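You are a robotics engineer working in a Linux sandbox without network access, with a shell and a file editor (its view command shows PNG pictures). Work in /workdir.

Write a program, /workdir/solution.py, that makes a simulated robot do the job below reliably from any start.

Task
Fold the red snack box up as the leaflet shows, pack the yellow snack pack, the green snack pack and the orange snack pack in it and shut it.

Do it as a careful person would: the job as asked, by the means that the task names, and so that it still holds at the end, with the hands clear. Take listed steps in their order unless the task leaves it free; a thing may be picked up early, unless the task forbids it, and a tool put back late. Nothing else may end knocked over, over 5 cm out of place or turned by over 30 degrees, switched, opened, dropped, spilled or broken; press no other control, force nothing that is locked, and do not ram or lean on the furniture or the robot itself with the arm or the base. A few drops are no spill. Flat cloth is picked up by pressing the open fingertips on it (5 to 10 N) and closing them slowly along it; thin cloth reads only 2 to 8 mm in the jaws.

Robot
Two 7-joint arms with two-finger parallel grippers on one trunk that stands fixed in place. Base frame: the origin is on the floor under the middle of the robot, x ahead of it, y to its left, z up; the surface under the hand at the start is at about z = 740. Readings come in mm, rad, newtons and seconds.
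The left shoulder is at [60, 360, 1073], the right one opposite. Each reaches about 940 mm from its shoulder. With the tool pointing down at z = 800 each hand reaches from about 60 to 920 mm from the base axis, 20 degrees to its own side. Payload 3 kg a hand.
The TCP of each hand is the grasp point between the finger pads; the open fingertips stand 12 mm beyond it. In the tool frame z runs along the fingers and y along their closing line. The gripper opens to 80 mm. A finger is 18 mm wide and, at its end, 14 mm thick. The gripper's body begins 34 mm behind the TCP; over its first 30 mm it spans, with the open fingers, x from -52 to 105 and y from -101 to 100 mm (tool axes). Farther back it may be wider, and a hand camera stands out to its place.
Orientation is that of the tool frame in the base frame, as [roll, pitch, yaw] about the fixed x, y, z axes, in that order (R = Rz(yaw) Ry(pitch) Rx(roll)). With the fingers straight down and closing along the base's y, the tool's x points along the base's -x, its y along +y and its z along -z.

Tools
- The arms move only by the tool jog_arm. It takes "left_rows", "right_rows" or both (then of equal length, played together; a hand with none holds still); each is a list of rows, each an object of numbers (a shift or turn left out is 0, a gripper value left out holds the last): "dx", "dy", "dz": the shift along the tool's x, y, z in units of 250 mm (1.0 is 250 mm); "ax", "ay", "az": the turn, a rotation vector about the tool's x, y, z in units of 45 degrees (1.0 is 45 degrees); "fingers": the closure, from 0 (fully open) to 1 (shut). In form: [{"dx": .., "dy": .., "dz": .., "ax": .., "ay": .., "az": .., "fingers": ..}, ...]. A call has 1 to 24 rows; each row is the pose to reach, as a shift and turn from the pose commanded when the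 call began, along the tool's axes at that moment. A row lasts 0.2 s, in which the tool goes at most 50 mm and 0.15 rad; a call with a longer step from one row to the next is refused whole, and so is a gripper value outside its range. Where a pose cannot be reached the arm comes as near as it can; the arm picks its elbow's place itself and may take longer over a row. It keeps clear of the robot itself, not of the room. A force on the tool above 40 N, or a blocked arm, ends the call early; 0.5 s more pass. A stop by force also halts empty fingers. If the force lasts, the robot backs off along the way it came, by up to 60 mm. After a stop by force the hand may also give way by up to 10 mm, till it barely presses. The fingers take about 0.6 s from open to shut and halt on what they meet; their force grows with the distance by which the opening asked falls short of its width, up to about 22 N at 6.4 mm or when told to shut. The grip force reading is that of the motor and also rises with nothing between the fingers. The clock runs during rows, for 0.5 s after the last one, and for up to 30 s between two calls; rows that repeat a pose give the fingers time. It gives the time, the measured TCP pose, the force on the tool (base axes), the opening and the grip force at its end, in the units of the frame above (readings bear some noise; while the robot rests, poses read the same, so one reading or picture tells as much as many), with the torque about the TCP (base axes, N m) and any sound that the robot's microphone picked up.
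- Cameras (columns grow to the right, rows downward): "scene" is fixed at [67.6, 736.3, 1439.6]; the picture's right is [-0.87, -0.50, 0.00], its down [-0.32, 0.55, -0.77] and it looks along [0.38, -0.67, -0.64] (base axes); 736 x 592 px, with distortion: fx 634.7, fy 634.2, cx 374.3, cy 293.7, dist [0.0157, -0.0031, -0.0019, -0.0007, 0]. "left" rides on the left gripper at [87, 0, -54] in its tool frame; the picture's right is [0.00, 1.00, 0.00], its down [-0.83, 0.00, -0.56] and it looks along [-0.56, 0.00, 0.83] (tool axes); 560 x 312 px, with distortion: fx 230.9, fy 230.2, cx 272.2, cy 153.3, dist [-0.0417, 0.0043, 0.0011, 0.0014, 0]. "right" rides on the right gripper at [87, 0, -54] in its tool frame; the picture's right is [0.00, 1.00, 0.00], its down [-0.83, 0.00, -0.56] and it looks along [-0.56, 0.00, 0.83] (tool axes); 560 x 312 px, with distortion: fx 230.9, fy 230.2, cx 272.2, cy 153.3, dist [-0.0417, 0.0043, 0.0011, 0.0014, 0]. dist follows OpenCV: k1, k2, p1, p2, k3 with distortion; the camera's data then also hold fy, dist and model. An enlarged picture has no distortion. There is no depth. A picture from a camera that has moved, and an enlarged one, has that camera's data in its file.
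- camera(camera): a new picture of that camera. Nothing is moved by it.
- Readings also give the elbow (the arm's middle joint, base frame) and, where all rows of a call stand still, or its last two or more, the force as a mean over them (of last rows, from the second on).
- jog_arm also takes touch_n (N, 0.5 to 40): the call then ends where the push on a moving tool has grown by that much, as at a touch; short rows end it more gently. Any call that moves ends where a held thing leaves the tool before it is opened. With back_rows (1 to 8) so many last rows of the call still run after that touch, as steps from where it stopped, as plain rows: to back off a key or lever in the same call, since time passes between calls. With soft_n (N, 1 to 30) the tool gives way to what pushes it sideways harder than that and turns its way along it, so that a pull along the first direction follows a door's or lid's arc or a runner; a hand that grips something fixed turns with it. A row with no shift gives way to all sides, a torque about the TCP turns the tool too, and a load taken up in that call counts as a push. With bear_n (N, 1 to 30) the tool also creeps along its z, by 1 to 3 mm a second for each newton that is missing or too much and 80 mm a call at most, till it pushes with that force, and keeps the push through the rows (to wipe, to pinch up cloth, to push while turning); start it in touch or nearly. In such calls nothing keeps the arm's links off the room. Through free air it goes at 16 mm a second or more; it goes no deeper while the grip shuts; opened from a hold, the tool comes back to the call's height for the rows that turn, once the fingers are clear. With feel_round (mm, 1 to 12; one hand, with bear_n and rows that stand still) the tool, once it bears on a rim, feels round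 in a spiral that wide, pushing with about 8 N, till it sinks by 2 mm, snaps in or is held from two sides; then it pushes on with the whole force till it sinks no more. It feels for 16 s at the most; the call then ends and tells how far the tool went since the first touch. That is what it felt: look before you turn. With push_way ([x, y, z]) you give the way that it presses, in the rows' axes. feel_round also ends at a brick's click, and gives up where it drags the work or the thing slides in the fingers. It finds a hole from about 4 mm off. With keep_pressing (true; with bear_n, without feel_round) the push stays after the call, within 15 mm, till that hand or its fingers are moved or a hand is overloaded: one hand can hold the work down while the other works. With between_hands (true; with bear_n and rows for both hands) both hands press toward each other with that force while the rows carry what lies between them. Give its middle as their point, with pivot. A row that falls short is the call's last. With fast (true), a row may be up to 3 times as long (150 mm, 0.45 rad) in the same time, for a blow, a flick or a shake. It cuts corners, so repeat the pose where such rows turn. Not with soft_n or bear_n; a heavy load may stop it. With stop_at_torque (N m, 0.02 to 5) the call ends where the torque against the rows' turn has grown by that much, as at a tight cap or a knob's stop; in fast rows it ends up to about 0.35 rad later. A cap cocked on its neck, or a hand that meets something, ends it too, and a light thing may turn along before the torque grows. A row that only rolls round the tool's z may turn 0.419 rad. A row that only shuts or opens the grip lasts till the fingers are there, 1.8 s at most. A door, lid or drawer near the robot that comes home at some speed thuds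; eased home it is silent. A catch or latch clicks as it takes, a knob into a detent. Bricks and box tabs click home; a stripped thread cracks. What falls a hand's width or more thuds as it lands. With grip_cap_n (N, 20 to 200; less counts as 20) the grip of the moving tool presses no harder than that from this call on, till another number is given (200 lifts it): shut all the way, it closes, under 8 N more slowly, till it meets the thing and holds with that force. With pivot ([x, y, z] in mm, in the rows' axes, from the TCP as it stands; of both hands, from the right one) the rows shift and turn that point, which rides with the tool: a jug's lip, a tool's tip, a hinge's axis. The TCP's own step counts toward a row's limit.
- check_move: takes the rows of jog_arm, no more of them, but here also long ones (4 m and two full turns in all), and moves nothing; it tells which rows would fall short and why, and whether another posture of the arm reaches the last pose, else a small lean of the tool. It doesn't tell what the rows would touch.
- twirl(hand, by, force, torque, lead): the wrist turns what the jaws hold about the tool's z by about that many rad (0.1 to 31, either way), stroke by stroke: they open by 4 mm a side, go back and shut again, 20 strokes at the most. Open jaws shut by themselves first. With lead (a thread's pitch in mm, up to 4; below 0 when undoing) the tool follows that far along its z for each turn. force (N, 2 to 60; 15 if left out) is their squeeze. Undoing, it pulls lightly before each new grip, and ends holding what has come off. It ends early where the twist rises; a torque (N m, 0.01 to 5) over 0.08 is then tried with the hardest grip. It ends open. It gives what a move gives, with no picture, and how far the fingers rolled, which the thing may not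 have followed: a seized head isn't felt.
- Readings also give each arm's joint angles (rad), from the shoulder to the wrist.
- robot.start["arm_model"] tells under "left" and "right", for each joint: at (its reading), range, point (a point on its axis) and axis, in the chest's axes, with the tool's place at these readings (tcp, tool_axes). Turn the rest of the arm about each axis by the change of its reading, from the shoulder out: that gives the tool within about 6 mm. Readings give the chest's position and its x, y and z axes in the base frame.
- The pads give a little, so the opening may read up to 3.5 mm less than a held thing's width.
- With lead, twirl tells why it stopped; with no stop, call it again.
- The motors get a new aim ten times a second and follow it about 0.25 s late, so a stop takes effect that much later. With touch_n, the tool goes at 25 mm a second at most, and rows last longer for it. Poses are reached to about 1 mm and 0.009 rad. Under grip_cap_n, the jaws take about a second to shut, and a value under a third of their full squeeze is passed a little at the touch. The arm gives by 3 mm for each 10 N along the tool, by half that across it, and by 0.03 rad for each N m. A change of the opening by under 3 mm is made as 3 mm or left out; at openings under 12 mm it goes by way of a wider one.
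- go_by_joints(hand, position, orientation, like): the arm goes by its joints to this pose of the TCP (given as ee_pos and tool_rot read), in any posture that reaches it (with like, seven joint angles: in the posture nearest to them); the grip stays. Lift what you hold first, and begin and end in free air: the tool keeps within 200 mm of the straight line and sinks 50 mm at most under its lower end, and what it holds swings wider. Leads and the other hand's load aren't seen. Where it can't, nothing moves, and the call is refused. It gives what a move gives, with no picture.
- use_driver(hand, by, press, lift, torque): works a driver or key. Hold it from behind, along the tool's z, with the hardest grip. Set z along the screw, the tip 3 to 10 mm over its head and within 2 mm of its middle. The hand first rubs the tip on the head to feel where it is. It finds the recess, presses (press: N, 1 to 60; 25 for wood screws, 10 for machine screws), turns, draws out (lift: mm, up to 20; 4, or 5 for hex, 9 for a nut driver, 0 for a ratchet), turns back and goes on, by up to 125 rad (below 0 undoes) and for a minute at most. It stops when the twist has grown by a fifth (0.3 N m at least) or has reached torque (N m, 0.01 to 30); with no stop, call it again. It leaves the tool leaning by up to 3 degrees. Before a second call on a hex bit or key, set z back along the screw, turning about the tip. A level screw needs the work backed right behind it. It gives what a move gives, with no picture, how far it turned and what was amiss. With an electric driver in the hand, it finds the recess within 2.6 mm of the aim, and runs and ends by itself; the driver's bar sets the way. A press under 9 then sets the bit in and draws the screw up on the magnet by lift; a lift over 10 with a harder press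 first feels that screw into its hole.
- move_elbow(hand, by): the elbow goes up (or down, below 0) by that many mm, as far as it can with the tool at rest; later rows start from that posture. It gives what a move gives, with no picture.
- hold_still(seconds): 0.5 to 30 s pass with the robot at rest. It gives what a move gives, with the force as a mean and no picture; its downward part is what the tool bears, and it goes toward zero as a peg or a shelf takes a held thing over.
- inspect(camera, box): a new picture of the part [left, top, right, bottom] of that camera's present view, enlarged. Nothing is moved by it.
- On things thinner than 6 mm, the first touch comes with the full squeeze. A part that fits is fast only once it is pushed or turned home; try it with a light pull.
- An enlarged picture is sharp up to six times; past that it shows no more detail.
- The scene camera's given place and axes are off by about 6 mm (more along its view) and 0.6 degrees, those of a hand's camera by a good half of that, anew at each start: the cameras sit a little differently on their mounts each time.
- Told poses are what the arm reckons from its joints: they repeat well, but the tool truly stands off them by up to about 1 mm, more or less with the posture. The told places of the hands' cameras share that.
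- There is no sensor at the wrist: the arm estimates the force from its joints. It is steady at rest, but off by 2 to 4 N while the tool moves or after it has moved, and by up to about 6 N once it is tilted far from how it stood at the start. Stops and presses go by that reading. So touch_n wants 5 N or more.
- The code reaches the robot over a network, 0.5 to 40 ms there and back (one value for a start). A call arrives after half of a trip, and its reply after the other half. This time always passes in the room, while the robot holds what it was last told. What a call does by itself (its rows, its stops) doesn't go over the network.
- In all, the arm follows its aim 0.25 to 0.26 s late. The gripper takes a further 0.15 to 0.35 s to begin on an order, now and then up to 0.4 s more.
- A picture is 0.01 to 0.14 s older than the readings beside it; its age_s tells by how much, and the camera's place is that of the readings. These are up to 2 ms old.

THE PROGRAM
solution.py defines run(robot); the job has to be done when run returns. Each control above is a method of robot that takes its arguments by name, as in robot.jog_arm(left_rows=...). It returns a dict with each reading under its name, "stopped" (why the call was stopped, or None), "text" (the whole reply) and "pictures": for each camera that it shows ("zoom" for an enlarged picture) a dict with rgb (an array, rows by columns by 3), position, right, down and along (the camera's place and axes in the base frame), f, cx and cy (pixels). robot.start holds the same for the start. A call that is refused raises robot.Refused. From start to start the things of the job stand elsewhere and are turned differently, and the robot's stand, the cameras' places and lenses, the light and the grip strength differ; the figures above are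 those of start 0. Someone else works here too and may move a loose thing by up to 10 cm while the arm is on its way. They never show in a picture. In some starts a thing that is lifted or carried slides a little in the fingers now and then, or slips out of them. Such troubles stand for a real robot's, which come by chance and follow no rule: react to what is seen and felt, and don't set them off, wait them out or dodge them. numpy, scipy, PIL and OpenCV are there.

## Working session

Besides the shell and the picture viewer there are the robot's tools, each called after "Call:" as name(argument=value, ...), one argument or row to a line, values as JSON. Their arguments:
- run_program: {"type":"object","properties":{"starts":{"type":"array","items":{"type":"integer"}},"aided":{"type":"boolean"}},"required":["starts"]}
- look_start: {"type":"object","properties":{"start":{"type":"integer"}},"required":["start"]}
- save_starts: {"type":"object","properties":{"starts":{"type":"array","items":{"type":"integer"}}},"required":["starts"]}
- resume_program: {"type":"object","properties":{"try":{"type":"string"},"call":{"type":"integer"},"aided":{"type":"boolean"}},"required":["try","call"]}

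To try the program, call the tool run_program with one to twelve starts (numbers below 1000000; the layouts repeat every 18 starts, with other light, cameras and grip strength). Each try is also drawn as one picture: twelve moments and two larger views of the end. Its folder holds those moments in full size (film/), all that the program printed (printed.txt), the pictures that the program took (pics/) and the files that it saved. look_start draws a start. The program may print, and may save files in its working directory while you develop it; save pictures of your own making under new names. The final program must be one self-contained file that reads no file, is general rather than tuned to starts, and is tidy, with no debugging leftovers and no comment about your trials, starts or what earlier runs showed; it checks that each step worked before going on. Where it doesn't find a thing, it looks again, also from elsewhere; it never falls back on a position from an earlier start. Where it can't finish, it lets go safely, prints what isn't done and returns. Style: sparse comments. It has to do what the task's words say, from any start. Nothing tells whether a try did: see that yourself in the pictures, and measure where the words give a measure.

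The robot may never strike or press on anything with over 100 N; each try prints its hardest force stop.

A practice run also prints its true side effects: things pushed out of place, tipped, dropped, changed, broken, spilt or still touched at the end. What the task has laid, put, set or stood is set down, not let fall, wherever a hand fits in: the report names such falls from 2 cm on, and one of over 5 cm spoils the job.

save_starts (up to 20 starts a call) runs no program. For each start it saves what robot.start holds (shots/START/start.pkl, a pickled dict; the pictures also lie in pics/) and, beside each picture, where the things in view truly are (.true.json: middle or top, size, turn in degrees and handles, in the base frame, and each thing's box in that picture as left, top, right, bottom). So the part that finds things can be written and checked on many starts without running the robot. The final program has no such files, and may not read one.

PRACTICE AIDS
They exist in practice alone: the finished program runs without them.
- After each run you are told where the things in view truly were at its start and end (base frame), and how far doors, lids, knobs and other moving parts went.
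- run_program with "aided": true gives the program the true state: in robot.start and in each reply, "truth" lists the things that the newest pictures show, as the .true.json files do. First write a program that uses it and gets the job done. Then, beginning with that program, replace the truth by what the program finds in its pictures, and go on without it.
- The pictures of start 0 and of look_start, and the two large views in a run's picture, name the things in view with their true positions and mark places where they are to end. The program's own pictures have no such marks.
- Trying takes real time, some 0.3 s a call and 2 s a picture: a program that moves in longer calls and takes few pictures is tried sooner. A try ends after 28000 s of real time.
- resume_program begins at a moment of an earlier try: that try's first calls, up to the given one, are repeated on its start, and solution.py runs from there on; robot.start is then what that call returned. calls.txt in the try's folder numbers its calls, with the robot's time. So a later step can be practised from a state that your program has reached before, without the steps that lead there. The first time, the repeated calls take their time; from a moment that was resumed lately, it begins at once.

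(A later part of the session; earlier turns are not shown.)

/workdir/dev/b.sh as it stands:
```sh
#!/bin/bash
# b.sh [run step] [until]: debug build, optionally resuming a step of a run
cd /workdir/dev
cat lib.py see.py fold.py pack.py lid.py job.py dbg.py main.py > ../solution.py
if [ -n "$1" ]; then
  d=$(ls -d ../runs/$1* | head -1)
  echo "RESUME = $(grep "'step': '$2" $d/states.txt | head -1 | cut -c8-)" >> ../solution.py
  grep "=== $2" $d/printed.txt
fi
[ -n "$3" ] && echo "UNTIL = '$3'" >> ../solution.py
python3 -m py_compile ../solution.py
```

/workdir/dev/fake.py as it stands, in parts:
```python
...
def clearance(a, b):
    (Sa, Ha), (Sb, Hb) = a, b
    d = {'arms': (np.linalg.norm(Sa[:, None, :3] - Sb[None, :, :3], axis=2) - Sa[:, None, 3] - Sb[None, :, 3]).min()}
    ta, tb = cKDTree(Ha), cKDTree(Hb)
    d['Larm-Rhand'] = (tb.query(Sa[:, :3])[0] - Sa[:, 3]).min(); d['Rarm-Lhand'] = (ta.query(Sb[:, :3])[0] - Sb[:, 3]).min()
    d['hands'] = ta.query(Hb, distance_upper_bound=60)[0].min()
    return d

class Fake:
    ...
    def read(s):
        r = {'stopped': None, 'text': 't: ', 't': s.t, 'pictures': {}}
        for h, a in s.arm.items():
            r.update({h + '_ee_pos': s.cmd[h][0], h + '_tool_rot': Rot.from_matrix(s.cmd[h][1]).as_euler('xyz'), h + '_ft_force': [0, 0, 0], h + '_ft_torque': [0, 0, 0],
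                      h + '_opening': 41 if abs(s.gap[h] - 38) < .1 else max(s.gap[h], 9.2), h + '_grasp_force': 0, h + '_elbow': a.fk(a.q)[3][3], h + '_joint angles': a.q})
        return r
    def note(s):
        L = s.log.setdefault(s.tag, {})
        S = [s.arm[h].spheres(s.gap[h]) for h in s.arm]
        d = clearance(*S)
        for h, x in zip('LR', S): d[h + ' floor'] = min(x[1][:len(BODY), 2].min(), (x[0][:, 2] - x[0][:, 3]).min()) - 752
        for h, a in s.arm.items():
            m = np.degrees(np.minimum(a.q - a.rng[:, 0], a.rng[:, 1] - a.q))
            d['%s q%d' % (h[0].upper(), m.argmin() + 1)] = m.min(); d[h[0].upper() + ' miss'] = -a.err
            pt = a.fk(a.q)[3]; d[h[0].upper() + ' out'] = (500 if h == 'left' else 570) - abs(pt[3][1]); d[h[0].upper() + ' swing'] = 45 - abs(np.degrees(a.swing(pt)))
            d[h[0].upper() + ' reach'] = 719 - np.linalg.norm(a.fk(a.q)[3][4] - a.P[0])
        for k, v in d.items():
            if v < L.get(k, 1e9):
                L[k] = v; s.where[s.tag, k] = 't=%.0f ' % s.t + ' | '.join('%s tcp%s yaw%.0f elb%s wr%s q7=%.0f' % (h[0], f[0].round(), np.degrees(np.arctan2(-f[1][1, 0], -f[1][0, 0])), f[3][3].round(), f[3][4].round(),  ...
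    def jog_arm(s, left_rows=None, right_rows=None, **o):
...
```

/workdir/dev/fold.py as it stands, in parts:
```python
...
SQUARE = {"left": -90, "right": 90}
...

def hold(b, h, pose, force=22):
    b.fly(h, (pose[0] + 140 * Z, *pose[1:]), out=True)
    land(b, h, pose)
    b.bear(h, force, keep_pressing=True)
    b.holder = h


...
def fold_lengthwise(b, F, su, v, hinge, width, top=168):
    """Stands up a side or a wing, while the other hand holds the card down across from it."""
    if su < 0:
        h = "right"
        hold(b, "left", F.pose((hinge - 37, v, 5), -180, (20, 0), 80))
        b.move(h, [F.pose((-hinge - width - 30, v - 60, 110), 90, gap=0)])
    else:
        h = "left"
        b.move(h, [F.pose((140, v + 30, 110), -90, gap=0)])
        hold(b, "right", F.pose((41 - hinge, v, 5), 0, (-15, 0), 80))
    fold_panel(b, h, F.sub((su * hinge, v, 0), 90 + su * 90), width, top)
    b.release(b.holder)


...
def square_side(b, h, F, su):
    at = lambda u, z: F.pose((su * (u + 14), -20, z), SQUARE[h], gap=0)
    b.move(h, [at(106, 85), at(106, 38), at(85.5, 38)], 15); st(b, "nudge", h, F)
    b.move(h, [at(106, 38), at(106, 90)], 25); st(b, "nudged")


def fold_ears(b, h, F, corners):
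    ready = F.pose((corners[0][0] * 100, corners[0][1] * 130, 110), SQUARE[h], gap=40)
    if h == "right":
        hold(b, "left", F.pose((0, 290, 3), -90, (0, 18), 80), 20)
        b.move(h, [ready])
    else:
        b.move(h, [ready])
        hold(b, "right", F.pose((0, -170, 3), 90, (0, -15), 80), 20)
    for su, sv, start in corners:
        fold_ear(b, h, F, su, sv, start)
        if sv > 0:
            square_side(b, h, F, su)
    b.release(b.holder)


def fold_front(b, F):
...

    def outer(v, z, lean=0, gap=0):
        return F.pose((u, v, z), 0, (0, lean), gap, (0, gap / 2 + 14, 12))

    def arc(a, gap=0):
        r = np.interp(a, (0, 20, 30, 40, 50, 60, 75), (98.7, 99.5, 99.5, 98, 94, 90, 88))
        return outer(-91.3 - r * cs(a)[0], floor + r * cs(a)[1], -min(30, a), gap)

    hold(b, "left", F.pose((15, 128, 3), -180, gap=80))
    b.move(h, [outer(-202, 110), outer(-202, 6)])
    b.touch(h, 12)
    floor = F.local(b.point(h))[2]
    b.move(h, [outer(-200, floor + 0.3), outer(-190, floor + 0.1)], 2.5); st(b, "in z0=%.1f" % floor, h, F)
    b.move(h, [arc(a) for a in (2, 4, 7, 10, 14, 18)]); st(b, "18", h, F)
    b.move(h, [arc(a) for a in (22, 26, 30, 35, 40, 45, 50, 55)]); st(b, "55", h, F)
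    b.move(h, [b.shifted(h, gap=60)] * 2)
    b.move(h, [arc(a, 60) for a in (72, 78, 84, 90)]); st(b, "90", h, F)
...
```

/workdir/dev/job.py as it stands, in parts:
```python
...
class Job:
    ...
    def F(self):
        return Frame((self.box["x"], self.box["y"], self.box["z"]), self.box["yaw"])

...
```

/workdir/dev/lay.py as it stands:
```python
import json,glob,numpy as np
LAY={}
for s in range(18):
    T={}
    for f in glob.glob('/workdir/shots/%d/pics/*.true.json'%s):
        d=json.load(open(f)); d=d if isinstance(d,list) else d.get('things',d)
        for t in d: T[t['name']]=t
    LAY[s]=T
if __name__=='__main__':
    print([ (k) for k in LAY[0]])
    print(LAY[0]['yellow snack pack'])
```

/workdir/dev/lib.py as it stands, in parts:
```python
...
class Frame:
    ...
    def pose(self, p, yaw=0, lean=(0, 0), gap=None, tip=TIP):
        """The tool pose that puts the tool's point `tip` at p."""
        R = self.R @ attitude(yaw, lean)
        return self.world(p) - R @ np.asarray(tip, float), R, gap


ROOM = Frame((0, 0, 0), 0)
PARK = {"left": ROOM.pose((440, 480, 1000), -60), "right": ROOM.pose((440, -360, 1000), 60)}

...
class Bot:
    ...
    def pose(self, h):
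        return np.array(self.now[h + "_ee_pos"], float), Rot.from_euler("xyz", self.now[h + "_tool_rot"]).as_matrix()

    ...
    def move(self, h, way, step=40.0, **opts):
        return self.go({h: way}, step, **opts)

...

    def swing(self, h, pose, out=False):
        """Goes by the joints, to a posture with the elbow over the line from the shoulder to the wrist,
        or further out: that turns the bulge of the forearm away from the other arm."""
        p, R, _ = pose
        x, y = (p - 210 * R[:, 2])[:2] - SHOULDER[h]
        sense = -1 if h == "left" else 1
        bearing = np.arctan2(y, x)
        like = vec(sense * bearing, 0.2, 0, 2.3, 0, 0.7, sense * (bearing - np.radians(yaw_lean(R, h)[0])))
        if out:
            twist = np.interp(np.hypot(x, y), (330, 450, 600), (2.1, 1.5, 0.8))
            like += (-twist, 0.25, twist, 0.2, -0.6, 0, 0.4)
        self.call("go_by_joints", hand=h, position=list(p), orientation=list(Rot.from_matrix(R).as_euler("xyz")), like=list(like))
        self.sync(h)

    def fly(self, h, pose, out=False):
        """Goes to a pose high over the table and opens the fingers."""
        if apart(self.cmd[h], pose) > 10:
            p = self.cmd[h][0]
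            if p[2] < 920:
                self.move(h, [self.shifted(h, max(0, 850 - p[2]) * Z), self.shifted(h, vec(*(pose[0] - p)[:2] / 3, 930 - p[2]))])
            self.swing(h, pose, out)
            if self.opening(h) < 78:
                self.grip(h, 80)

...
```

```bash
cd /workdir/dev && python3 - <<'E'
s=open('fold.py').read()
s=s.replace('''def hold(b, h, pose, force=22):
    b.fly(h, (pose[0] + 140 * Z, *pose[1:]), out=True)''','''def hold(b, h, pose, force=22, out=True):
    b.fly(h, (pose[0] + 140 * Z, *pose[1:]), out)''')
s=s.replace("F.pose((0, 290, 3), -90, (0, 18), 80), 20)","F.pose((0, 290, 3), -90, (0, 18), 80), 20, out=False)")
s=s.replace("b.move(h, [F.pose((140, v + 30, 110), -90, gap=0)])","b.move(h, [F.pose((140, v + 130, 110), -90, gap=0)])")
open('fold.py','w').write(s)
E
sed -i "s/(500 if h == 'left' else 570)/(520 if h == 'left' else 500)/" fake.py; time python3 k1.py $(seq 0 17) | sort -n
```

```text
0 t=755 goal [375. 100. 752.] 0.0 [fold-sides/fold_lengthwise1: arms -8, R q7 1] [fold-ears/fold_earsr: R q7 0] [fold-ears: R out -33] [fold-flap/fold_lengthwise1: arms -21, R q7 3]
1 t=757 goal [366. 150. 752.] 0.0 [fold-sides/fold_lengthwise1: arms -7, R q7 4] [fold-ears/fold_earsr: R q7 0] [fold-ears: R out -19] [fold-flap/fold_lengthwise1: arms -22, R q7 2]
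2 t=782 goal [375. 230. 752.] 0.0 [find-blank: arms -1] [fold-ears/fold_earsr: R q7 0] [lock-wall/fold_front: L q7 3] [lock-wall: L q7 3] [fold-flap/fold_lengthwise1: arms -18]
3 t=780 goal [362. 221. 752.] 0.0 [draw-clear: L q4 4] [draw-clear/drag_blank: L q4 4] [fold-sides/fold_lengthwise1: arms 2] [fold-ears/fold_earsr: R q7 0] [lock-wall/fold_front: L q7 3] [lock-wall: L q7 3] [fold-flap/fold_lengthwise1: arms -21, R q7 3]
4 t=733 goal [425.  63. 752.] 0.0 [fold-sides/fold_lengthwise1: arms -0] [fold-ears/fold_earsr: R q7 0] [fold-ears: R out -30] [pack-snacks: R q4 2] [fold-flap/fold_lengthwise1: arms -13]
5 t=737 goal [566. 162. 752.] 0.0 [find-blank: R reach 7] [fold-ears/fold_earsr: R q7 1] [pack-snacks/push_pack: R reach -0] [fold-flap/fold_lengthwise-1: Larm-Rhand 18]
6 t=733 goal [468.  97. 752.] 0.0 [fold-ears/fold_earsr: R q7 0] [fold-ears: R out -8] [fold-flap/fold_lengthwise1: arms -6]
7 t=757 goal [375. 150. 752.] 0.0 [fold-sides/fold_lengthwise1: arms -5] [fold-ears/fold_earsr: R q7 0] [fold-ears: R out -17] [fold-flap/fold_lengthwise1: arms -21, R q7 3]
8 t=780 goal [416. 203. 752.] 0.0 [fold-ears/fold_earsr: R q7 0] [fold-flap/fold_lengthwise1: arms -14]
9 t=756 goal [375. 150. 752.] 0.0 [fold-sides/fold_lengthwise1: arms -5] [fold-ears/fold_earsr: R q7 0] [fold-ears: R out -17] [pack-snacks: R q4 3] [fold-flap/fold_lengthwise1: arms -21, R q7 3]
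10 t=756 goal [366. 163. 752.] 0.0 [fold-sides/fold_lengthwise1: arms -6] [fold-ears/fold_earsr: R q7 0] [fold-ears: R out -14] [fold-flap/fold_lengthwise1: arms -22, R q7 2]
11 t=756 goal [375. 150. 752.] 0.0 [fold-sides/fold_lengthwise1: arms -5] [fold-ears/fold_earsr: R q7 0] [fold-ears: R out -17] [pack-snacks: R q4 4] [fold-flap/fold_lengthwise1: arms -21, R q7 3]
12 t=754 goal [375. 113. 752.] 0.0 [fold-sides/fold_lengthwise1: arms -8, R q7 2] [fold-ears/fold_earsr: R q7 0] [fold-ears: R out -30] [pack-snacks: R q4 4] [fold-flap/fold_lengthwise1: arms -21, R q7 3]
13 t=760 goal [424. 207. 752.] 0.0 [fold-ears/fold_earsr: R q7 0] [fold-flap/fold_lengthwise1: arms -13]
14 t=781 goal [375. 209. 752.] 0.0 [fold-sides/fold_lengthwise1: arms 3] [fold-ears/fold_earsr: R q7 0] [fold-flap/fold_lengthwise1: arms -21, R q7 3]
15 t=780 goal [375. 212. 752.] 0.0 [fold-sides/fold_lengthwise1: arms 3] [fold-ears/fold_earsr: R q7 0] [fold-flap/fold_lengthwise1: arms -18]
16 t=757 goal [375. 157. 752.] 0.0 [fold-sides/fold_lengthwise1: arms -5] [fold-ears/fold_earsr: R q7 0] [fold-ears: R out -14] [fold-flap/fold_lengthwise1: arms -21, R q7 3]
17 t=761 goal [469. 270. 752.] 0.0 [fold-ears/fold_earsr: R q7 2] [fold-ears: L q4 3] [fold-ears/fold_earsl: L q4 0, L q7 0] [lock-wall/fold_front: L out -2] [fold-flap/fold_lengthwise1: arms -6]
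real	1m15.530s
user	2m27.510s
sys	0m0.190s
```

```bash
cd /workdir/dev && python3 - <<'E'
s=open('fake.py').read()
s=s.replace("    d['hands'] = ta.query","    D = np.linalg.norm(Sa[:, None, :3] - Sb[None, :, :3], axis=2) - Sa[:, None, 3] - Sb[None, :, 3]; i, j = np.unravel_index(D.argmin(), D.shape); clearance.at = '%s %s' % (Sa[i].round(), Sb[j].round())\n    d['hands'] = ta.query")
s=s.replace("'t=%.0f ' % s.t +","'t=%.0f %s ' % (s.t, clearance.at) +")
open('fake.py','w').write(s)
E
V=1 python3 k1.py 0 2
```

```text
0 t=755 goal [375. 100. 752.] 0.0 [fold-sides/fold_lengthwise1: arms -8, R q7 1] 
      arms t=130 [ 384.   77. 1007.   52.] [306.  35. 976.  50.] l tcp[500. 100. 800.] yaw-90 elb[ 232.  257. 1331.] wr[ 424.  145. 1007.] q7=-60 | r tcp[326. 100. 767.] yaw0 elb[ 279. -229. 1277.] wr[313.  22. 977.] q7=118
 [fold-ears/fold_earsr: R q7 0] [fold-ears: R out -33] 
      R out t=284 [ 382.   47. 1061.   52.] [ 397. -205. 1065.   46.] l tcp[495.  80. 854.] yaw-90 elb[ 183.  243. 1352.] wr[ 415.  117. 1061.] q7=-65 | r tcp[ 397. -169.  930.] yaw90 elb[ 135. -533. 1339.] wr[ 342. -289. 1112.] q7=-38
 [fold-flap/fold_lengthwise1: arms -21, R q7 3] 
      arms t=572 [376.  98. 999.  52.] [308.  59. 975.  50.] l tcp[490. 125. 792.] yaw-90 elb[ 232.  264. 1334.] wr[412. 166. 999.] q7=-62 | r tcp[331. 125. 767.] yaw0 elb[ 275. -212. 1270.] wr[314.  46. 976.] q7=116

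2 t=782 goal [375. 230. 752.] 0.0 [find-blank: arms -1] 
      arms t=34 [ 380.  379. 1219.   52.] [ 443.  306. 1223.   46.] l tcp[ 440.  480. 1012.] yaw-60 elb[  22.  348. 1397.] wr[ 356.  453. 1219.] q7=-78 | r tcp[443. 244. 992.] yaw90 elb[ 200. -114. 1236.] wr[ 400.  223. 1211.] q7=-30
 [fold-ears/fold_earsr: R q7 0] [lock-wall/fold_front: L q7 3] [lock-wall: L q7 3] [fold-flap/fold_lengthwise1: arms -18] 
      arms t=598 [378. 124. 999.  52.] [305.  92. 974.  50.] l tcp[490. 160. 792.] yaw-90 elb[ 230.  276. 1339.] wr[409. 195. 999.] q7=-66 | r tcp[331. 160. 767.] yaw0 elb[ 265. -188. 1260.] wr[310.  79. 975.] q7=113
```

```bash
cd /workdir/dev && python3 - <<'E'
s=open('fold.py').read()
s=s.replace("force=22, out=True):","force=22, out=False):").replace(", 80), 20, out=False)",", 80), 20)")
s=s.replace("F.pose((hinge - 37, v, 5), -180, (20, 0), 80))","F.pose((hinge - 37, v, 5), -180, (20, 0), 80), out=True)")
s=s.replace("F.pose((15, 128, 3), -180, gap=80))","F.pose((15, 128, 3), -180, gap=80), out=True)")
s=s.replace("b.move(h, [F.pose((140, v + 130, 110), -90, gap=0)])","b.fly(h, F.pose((140, v + 90, 130), -90), out=True)")
s=s.replace("F.pose((su * (u + 14), -20, z), SQUARE[h], gap=0)","F.pose((su * (u + 14), 50 if h == \"left\" else -20, z), SQUARE[h], gap=0)")
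open('fold.py','w').write(s)
E
time python3 k1.py $(seq 0 17) | sort -n
```

```text
0 t=754 goal [375. 100. 752.] 0.0 [fold-sides: L swing -9] [fold-sides/fold_lengthwise1: L swing -9] [fold-ears/fold_earsr: R q7 0] [fold-ears/fold_earsl: arms -10] [fold-flap: L swing -8] [fold-flap/fold_lengthwise1: L swing -9]
1 t=757 goal [366. 150. 752.] 0.0 [fold-sides: L swing -8] [fold-sides/fold_lengthwise1: L swing -8] [fold-ears/fold_earsr: R q7 0] [fold-flap: L swing -8] [fold-flap/fold_lengthwise1: L swing -9]
2 t=781 goal [375. 230. 752.] 0.0 [find-blank: arms -1] [fold-sides: L out -28, L swing -5] [fold-sides/fold_lengthwise1: L out -19, L swing -5] [fold-ears/fold_earsr: R q7 0] [lock-wall/fold_front: L q7 3] [lock-wall: L q7 3] [fold-flap: L out -1, L swing -7] [fold-flap/fold_lengthwise1: L swing -7]
3 t=780 goal [362. 221. 752.] 0.0 [draw-clear: L q4 4] [draw-clear/drag_blank: L q4 4] [fold-sides: L out -29, L swing -5] [fold-sides/fold_lengthwise1: L out -17, L swing -5] [fold-ears/fold_earsr: R q7 0] [lock-wall/fold_front: L q7 3] [lock-wall: L q7 3] [fold-flap: L swing -7] [fold-flap/fold_lengthwise1: L swing -8]
4 t=733 goal [425.  63. 752.] 0.0 [fold-sides: L swing -8] [fold-sides/fold_lengthwise1: L swing -8] [fold-ears/fold_earsr: R q7 0] [fold-ears/fold_earsl: arms 1] [pack-snacks: R q4 2] [fold-flap: L swing -7] [fold-flap/fold_lengthwise1: L swing -7]
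5 t=736 goal [566. 162. 752.] 0.0 [find-blank: R reach 7] [fold-sides: L swing -2] [fold-sides/fold_lengthwise1: L swing -2] [fold-ears/fold_earsr: R q7 1] [pack-snacks/push_pack: R reach -0] [fold-flap: L swing -3] [fold-flap/fold_lengthwise-1: Larm-Rhand 18] [fold-flap/fold_lengthwise1: arms -1, L swing -3]
6 t=733 goal [468.  97. 752.] 0.0 [fold-sides: L swing -5] [fold-sides/fold_lengthwise1: L swing -5] [fold-ears/fold_earsr: R q7 0] [fold-flap: L swing -5] [fold-flap/fold_lengthwise1: L swing -5]
7 t=756 goal [375. 150. 752.] 0.0 [fold-sides: L swing -8] [fold-sides/fold_lengthwise1: L swing -8] [fold-ears/fold_earsr: R q7 0] [fold-flap: L swing -8] [fold-flap/fold_lengthwise1: L swing -9]
8 t=779 goal [416. 203. 752.] 0.0 [fold-sides: L out -2, L swing -6] [fold-sides/fold_lengthwise1: L swing -6] [fold-ears/fold_earsr: R q7 0] [fold-flap: L swing -7] [fold-flap/fold_lengthwise1: L swing -8]
9 t=755 goal [375. 150. 752.] 0.0 [fold-sides: L swing -8] [fold-sides/fold_lengthwise1: L swing -8] [fold-ears/fold_earsr: R q7 0] [pack-snacks: R q4 3] [fold-flap: L swing -8] [fold-flap/fold_lengthwise1: L swing -9]
10 t=755 goal [366. 163. 752.] 0.0 [fold-sides: L out -5, L swing -7] [fold-sides/fold_lengthwise1: L swing -7] [fold-ears/fold_earsr: R q7 0] [fold-flap: L swing -8] [fold-flap/fold_lengthwise1: L swing -9]
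11 t=755 goal [375. 150. 752.] 0.0 [fold-sides: L swing -8] [fold-sides/fold_lengthwise1: L swing -8] [fold-ears/fold_earsr: R q7 0] [pack-snacks: R q4 4] [fold-flap: L swing -8] [fold-flap/fold_lengthwise1: L swing -9]
12 t=753 goal [375. 113. 752.] 0.0 [fold-sides: L swing -9] [fold-sides/fold_lengthwise1: L swing -9] [fold-ears/fold_earsr: R q7 0] [fold-ears/fold_earsl: arms -5] [pack-snacks: R q4 4] [fold-flap: L swing -8] [fold-flap/fold_lengthwise1: L swing -9]
13 t=760 goal [424. 207. 752.] 0.0 [fold-sides: L out -0, L swing -5] [fold-sides/fold_lengthwise1: L swing -6] [fold-ears/fold_earsr: R q7 0] [fold-flap: L swing -7] [fold-flap/fold_lengthwise1: L swing -7]
14 t=780 goal [375. 209. 752.] 0.0 [fold-sides: L out -21, L swing -6] [fold-sides/fold_lengthwise1: L out -9, L swing -6] [fold-ears/fold_earsr: R q7 0] [fold-flap: L swing -8] [fold-flap/fold_lengthwise1: L swing -9]
15 t=780 goal [375. 212. 752.] 0.0 [fold-sides: L out -22, L swing -5] [fold-sides/fold_lengthwise1: L out -11, L swing -6] [fold-ears/fold_earsr: R q7 0] [fold-flap: L out -1, L swing -7] [fold-flap/fold_lengthwise1: L swing -7]
16 t=756 goal [375. 157. 752.] 0.0 [fold-sides: L swing -7] [fold-sides/fold_lengthwise1: L swing -8] [fold-ears/fold_earsr: R q7 0] [fold-flap: L swing -8] [fold-flap/fold_lengthwise1: L swing -9]
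17 t=761 goal [469. 270. 752.] 0.0 [fold-sides: L swing -2] [fold-sides/fold_lengthwise1: L out -5, L swing -3] [fold-ears/fold_earsr: R q7 2] [fold-ears: L q4 1] [fold-ears/fold_earsl: L q4 0, L q7 0] [lock-wall/fold_front: L out -2] [fold-flap: L swing -5] [fold-flap/fold_lengthwise1: L swing -5]
real	1m23.695s
user	2m42.722s
sys	0m0.135s
```

```bash
cd /workdir/dev && python3 - <<'E'
s=open('lib.py').read()
s=s.replace("def swing(self, h, pose, out=False):","def swing(self, h, pose, out=0.0):").replace("def fly(self, h, pose, out=False):","def fly(self, h, pose, out=0.0):")
s=s.replace("like += (-twist, 0.25, twist, 0.2, -0.6, 0, 0.4)","like += (-twist, out - 0.2, twist, 0.2, -1.3 * out, 0, 0.9 * out)")
s=s.replace("or further out: that turns","or leaning `out` (rad): that turns")
open('lib.py','w').write(s)
s=open('fold.py').read()
s=s.replace("force=22, out=False):","force=22, out=0.0):").replace("-90), out=True)","-90), out=0.2)").replace("(20, 0), 80), out=True)","(20, 0), 80), out=0.3)").replace("out=True","out=0.45")
open('fold.py','w').write(s)
E
V=1 python3 k1.py 0 2; python3 k1.py 4 5 17 12
```

```text
0 t=754 goal [375. 100. 752.] 0.0 [fold-sides: L swing -3] 
      L swing t=153 [ 459.  112. 1093.   52.] [ 273.  100. 1050.   50.] l tcp[494.  77. 860.] yaw-180 elb[ 327.  448. 1239.] wr[ 522.  152. 1070.] q7=-121 | r tcp[326. 100. 850.] yaw0 elb[ 134. -202. 1349.] wr[ 268.   12. 1049.] q7=87
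 [fold-sides/fold_lengthwise1: L swing -4] 
      L swing t=149 [ 455.  114. 1046.   52.] [273. 100. 967.  50.] l tcp[489.  77. 814.] yaw180 elb[ 340.  443. 1219.] wr[ 519.  153. 1023.] q7=-120 | r tcp[326. 100. 767.] yaw0 elb[ 149. -147. 1303.] wr[277.  12. 968.] q7=93
 [fold-ears/fold_earsr: R q7 0] [fold-ears/fold_earsl: arms -10] 
      arms t=268 [365.  65. 999.  52.] [330. -22. 994.  52.] l tcp[446. 142. 789.] yaw70 elb[ 168.  197. 1335.] wr[365. 143. 999.] q7=70 | r tcp[375. -73. 766.] yaw90 elb[ 216. -235. 1332.] wr[296. -90. 976.] q7=-116
 [fold-flap: L swing -3] 
      L swing t=594 [ 454.  134. 1093.   52.] [ 277.  125. 1050.   50.] l tcp[490. 102. 860.] yaw-180 elb[ 316.  464. 1247.] wr[ 516.  176. 1071.] q7=-122 | r tcp[331. 125. 850.] yaw0 elb[ 135. -188. 1340.] wr[ 270.   37. 1048.] q7=85
 [fold-flap/fold_lengthwise1: L swing -3] 
      L swing t=590 [ 450.  137. 1046.   52.] [277. 125. 967.  50.] l tcp[485. 102. 814.] yaw180 elb[ 330.  460. 1226.] wr[ 513.  177. 1024.] q7=-121 | r tcp[331. 125. 767.] yaw0 elb[ 149. -137. 1294.] wr[277.  37. 967.] q7=90

2 t=781 goal [375. 230. 752.] 0.0 [find-blank: arms -1] 
      arms t=34 [ 380.  379. 1219.   52.] [ 443.  306. 1223.   46.] l tcp[ 440.  480. 1012.] yaw-60 elb[  22.  348. 1397.] wr[ 356.  453. 1219.] q7=-78 | r tcp[443. 244. 992.] yaw90 elb[ 200. -114. 1236.] wr[ 400.  223. 1211.] q7=-30
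 [fold-sides: L out -4] 
      L out t=159 [ 427.  229. 1165.   52.] [ 352. -282. 1219.   52.] l tcp[467. 221. 930.] yaw180 elb[ 216.  524. 1309.] wr[ 480.  283. 1146.] q7=-135 | r tcp[ 440. -360. 1012.] yaw60 elb[   0. -360. 1394.] wr[ 352. -360. 1219.] q7=-60
 [fold-sides/fold_lengthwise1: Larm-Rhand 19] 
      Larm-Rhand t=121 [ 406.  275. 1101.   52.] [ 367.  157. 1101.   46.] l tcp[515. 320. 894.] yaw-90 elb[ 162.  414. 1378.] wr[ 432.  349. 1101.] q7=-71 | r tcp[403. 150. 936.] yaw8 elb[ 147. -202. 1345.] wr[ 327.   76. 1135.] q7=61
 [fold-ears/fold_earsr: R q7 0] [lock-wall/fold_front: L q7 3] [lock-wall: L q7 3] [fold-flap: L swing -1] 
      L swing t=621 [ 453.  164. 1094.   52.] [ 277.  160. 1050.   50.] l tcp[490. 137. 860.] yaw-180 elb[ 301.  483. 1256.] wr[ 512.  209. 1072.] q7=-125 | r tcp[331. 160. 850.] yaw0 elb[ 135. -169. 1327.] wr[ 269.   72. 1048.] q7=84
 [fold-flap/fold_lengthwise1: L swing -2] 
      L swing t=617 [ 449.  166. 1047.   52.] [277. 160. 967.  50.] l tcp[485. 137. 814.] yaw180 elb[ 317.  480. 1235.] wr[ 509.  210. 1025.] q7=-124 | r tcp[331. 160. 767.] yaw0 elb[ 148. -124. 1281.] wr[274.  72. 966.] q7=88

4 t=733 goal [425.  63. 752.] 0.0 [fold-sides: L swing -3] [fold-sides/fold_lengthwise1: L swing -3] [fold-ears/fold_earsr: R q7 0] [fold-ears/fold_earsl: arms 1] [pack-snacks: R q4 2] [fold-flap: L swing -2] [fold-flap/fold_lengthwise1: L swing -2]
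17 t=761 goal [469. 270. 752.] 0.0 [fold-sides/fold_lengthwise1: Larm-Rhand 19] [fold-ears/fold_earsr: R q7 2] [fold-ears: L q4 1] [fold-ears/fold_earsl: L q4 0, L q7 0] [lock-wall/fold_front: L out -2] [fold-flap/fold_lengthwise1: arms 2, L swing -0]
5 t=736 goal [566. 162. 752.] 0.0 [find-blank: R reach 7] [fold-ears/fold_earsr: R q7 1] [pack-snacks/push_pack: R reach -0] [fold-flap/fold_lengthwise-1: Larm-Rhand 17] [fold-flap/fold_lengthwise1: arms -2]
12 t=753 goal [375. 113. 752.] 0.0 [fold-sides: L swing -3] [fold-sides/fold_lengthwise1: L swing -4] [fold-ears/fold_earsr: R q7 0] [fold-ears/fold_earsl: arms -5] [pack-snacks: R q4 4] [fold-flap: L swing -3] [fold-flap/fold_lengthwise1: L swing -3]
```

```bash
cd /workdir/dev && python3 - <<'E'
s=open('lib.py').read()
s=s.replace("ROOM.pose((440, 480, 1000), -60)","ROOM.pose((430, 510, 1000), -60)")
open('lib.py','w').write(s)
s=open('fold.py').read()
s=s.replace('''        b.move(h, [ready])
        hold(b, "right", F.pose((0, -170''','''        b.fly(h, ready, out=0.3)
        hold(b, "right", F.pose((0, -170''').replace("corners[0][1] * 130, 110), SQUARE[h], gap=40)","corners[0][1] * 130, 130), SQUARE[h], gap=40)")
s=s.replace("F.pose((140, v + 90, 130), -90)","F.pose((140, v + 110, 130), -90)")
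open('fold.py','w').write(s)
E
sed -i "s/= 45 - abs/= 55 - abs/" fake.py;  python3 k1.py $(seq 0 17) | sort -n
```

```text
0 t=754 goal [375. 100. 752.] 0.0 [fold-ears/fold_earsr: R q7 0]
1 t=757 goal [366. 150. 752.] 0.0 [fold-ears/fold_earsr: R q7 0]
2 t=781 goal [375. 230. 752.] 0.0 [fold-sides: L out -5] [fold-ears/fold_earsr: R q7 0] [lock-wall/fold_front: L q7 3] [lock-wall: L q7 3]
3 t=780 goal [362. 221. 752.] 0.0 [draw-clear: L q4 4] [draw-clear/drag_blank: L q4 4] [fold-sides: L out -6] [fold-ears/fold_earsr: R q7 0] [lock-wall/fold_front: L q7 3] [lock-wall: L q7 3]
4 t=733 goal [425.  63. 752.] 0.0 [fold-ears/fold_earsr: R q7 0] [pack-snacks: R q4 2]
5 t=736 goal [566. 162. 752.] 0.0 [find-blank: R reach 7] [fold-ears/fold_earsr: R q7 1] [pack-snacks/push_pack: R reach -0] [fold-flap/fold_lengthwise-1: Larm-Rhand 17] [fold-flap/fold_lengthwise1: arms -2]
6 t=733 goal [468.  97. 752.] 0.0 [fold-ears/fold_earsr: R q7 0] [fold-flap/fold_lengthwise1: arms 2]
7 t=756 goal [375. 150. 752.] 0.0 [fold-ears/fold_earsr: R q7 0]
8 t=779 goal [416. 203. 752.] 0.0 [fold-ears/fold_earsr: R q7 0]
9 t=756 goal [375. 150. 752.] 0.0 [fold-ears/fold_earsr: R q7 0] [pack-snacks: R q4 3]
10 t=756 goal [366. 163. 752.] 0.0 [fold-ears/fold_earsr: R q7 0]
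11 t=755 goal [375. 150. 752.] 0.0 [fold-ears/fold_earsr: R q7 0] [pack-snacks: R q4 4]
12 t=754 goal [375. 113. 752.] 0.0 [fold-ears/fold_earsr: R q7 0] [pack-snacks: R q4 4]
13 t=760 goal [424. 207. 752.] 0.0 [fold-ears/fold_earsr: R q7 0]
14 t=780 goal [375. 209. 752.] 0.0 [fold-ears/fold_earsr: R q7 0]
15 t=780 goal [375. 212. 752.] 0.0 [fold-ears/fold_earsr: R q7 0]
16 t=757 goal [375. 157. 752.] 0.0 [fold-ears/fold_earsr: R q7 0]
17 t=761 goal [469. 270. 752.] 0.0 [fold-ears/fold_earsr: R q7 2] [fold-ears: L q4 1] [fold-ears/fold_earsl: L q4 0, L out -2] [lock-wall/fold_front: L out -2] [fold-flap/fold_lengthwise1: arms 2]
```

```bash
cd /workdir/dev && ./b.sh
```

```text
(no output)
```

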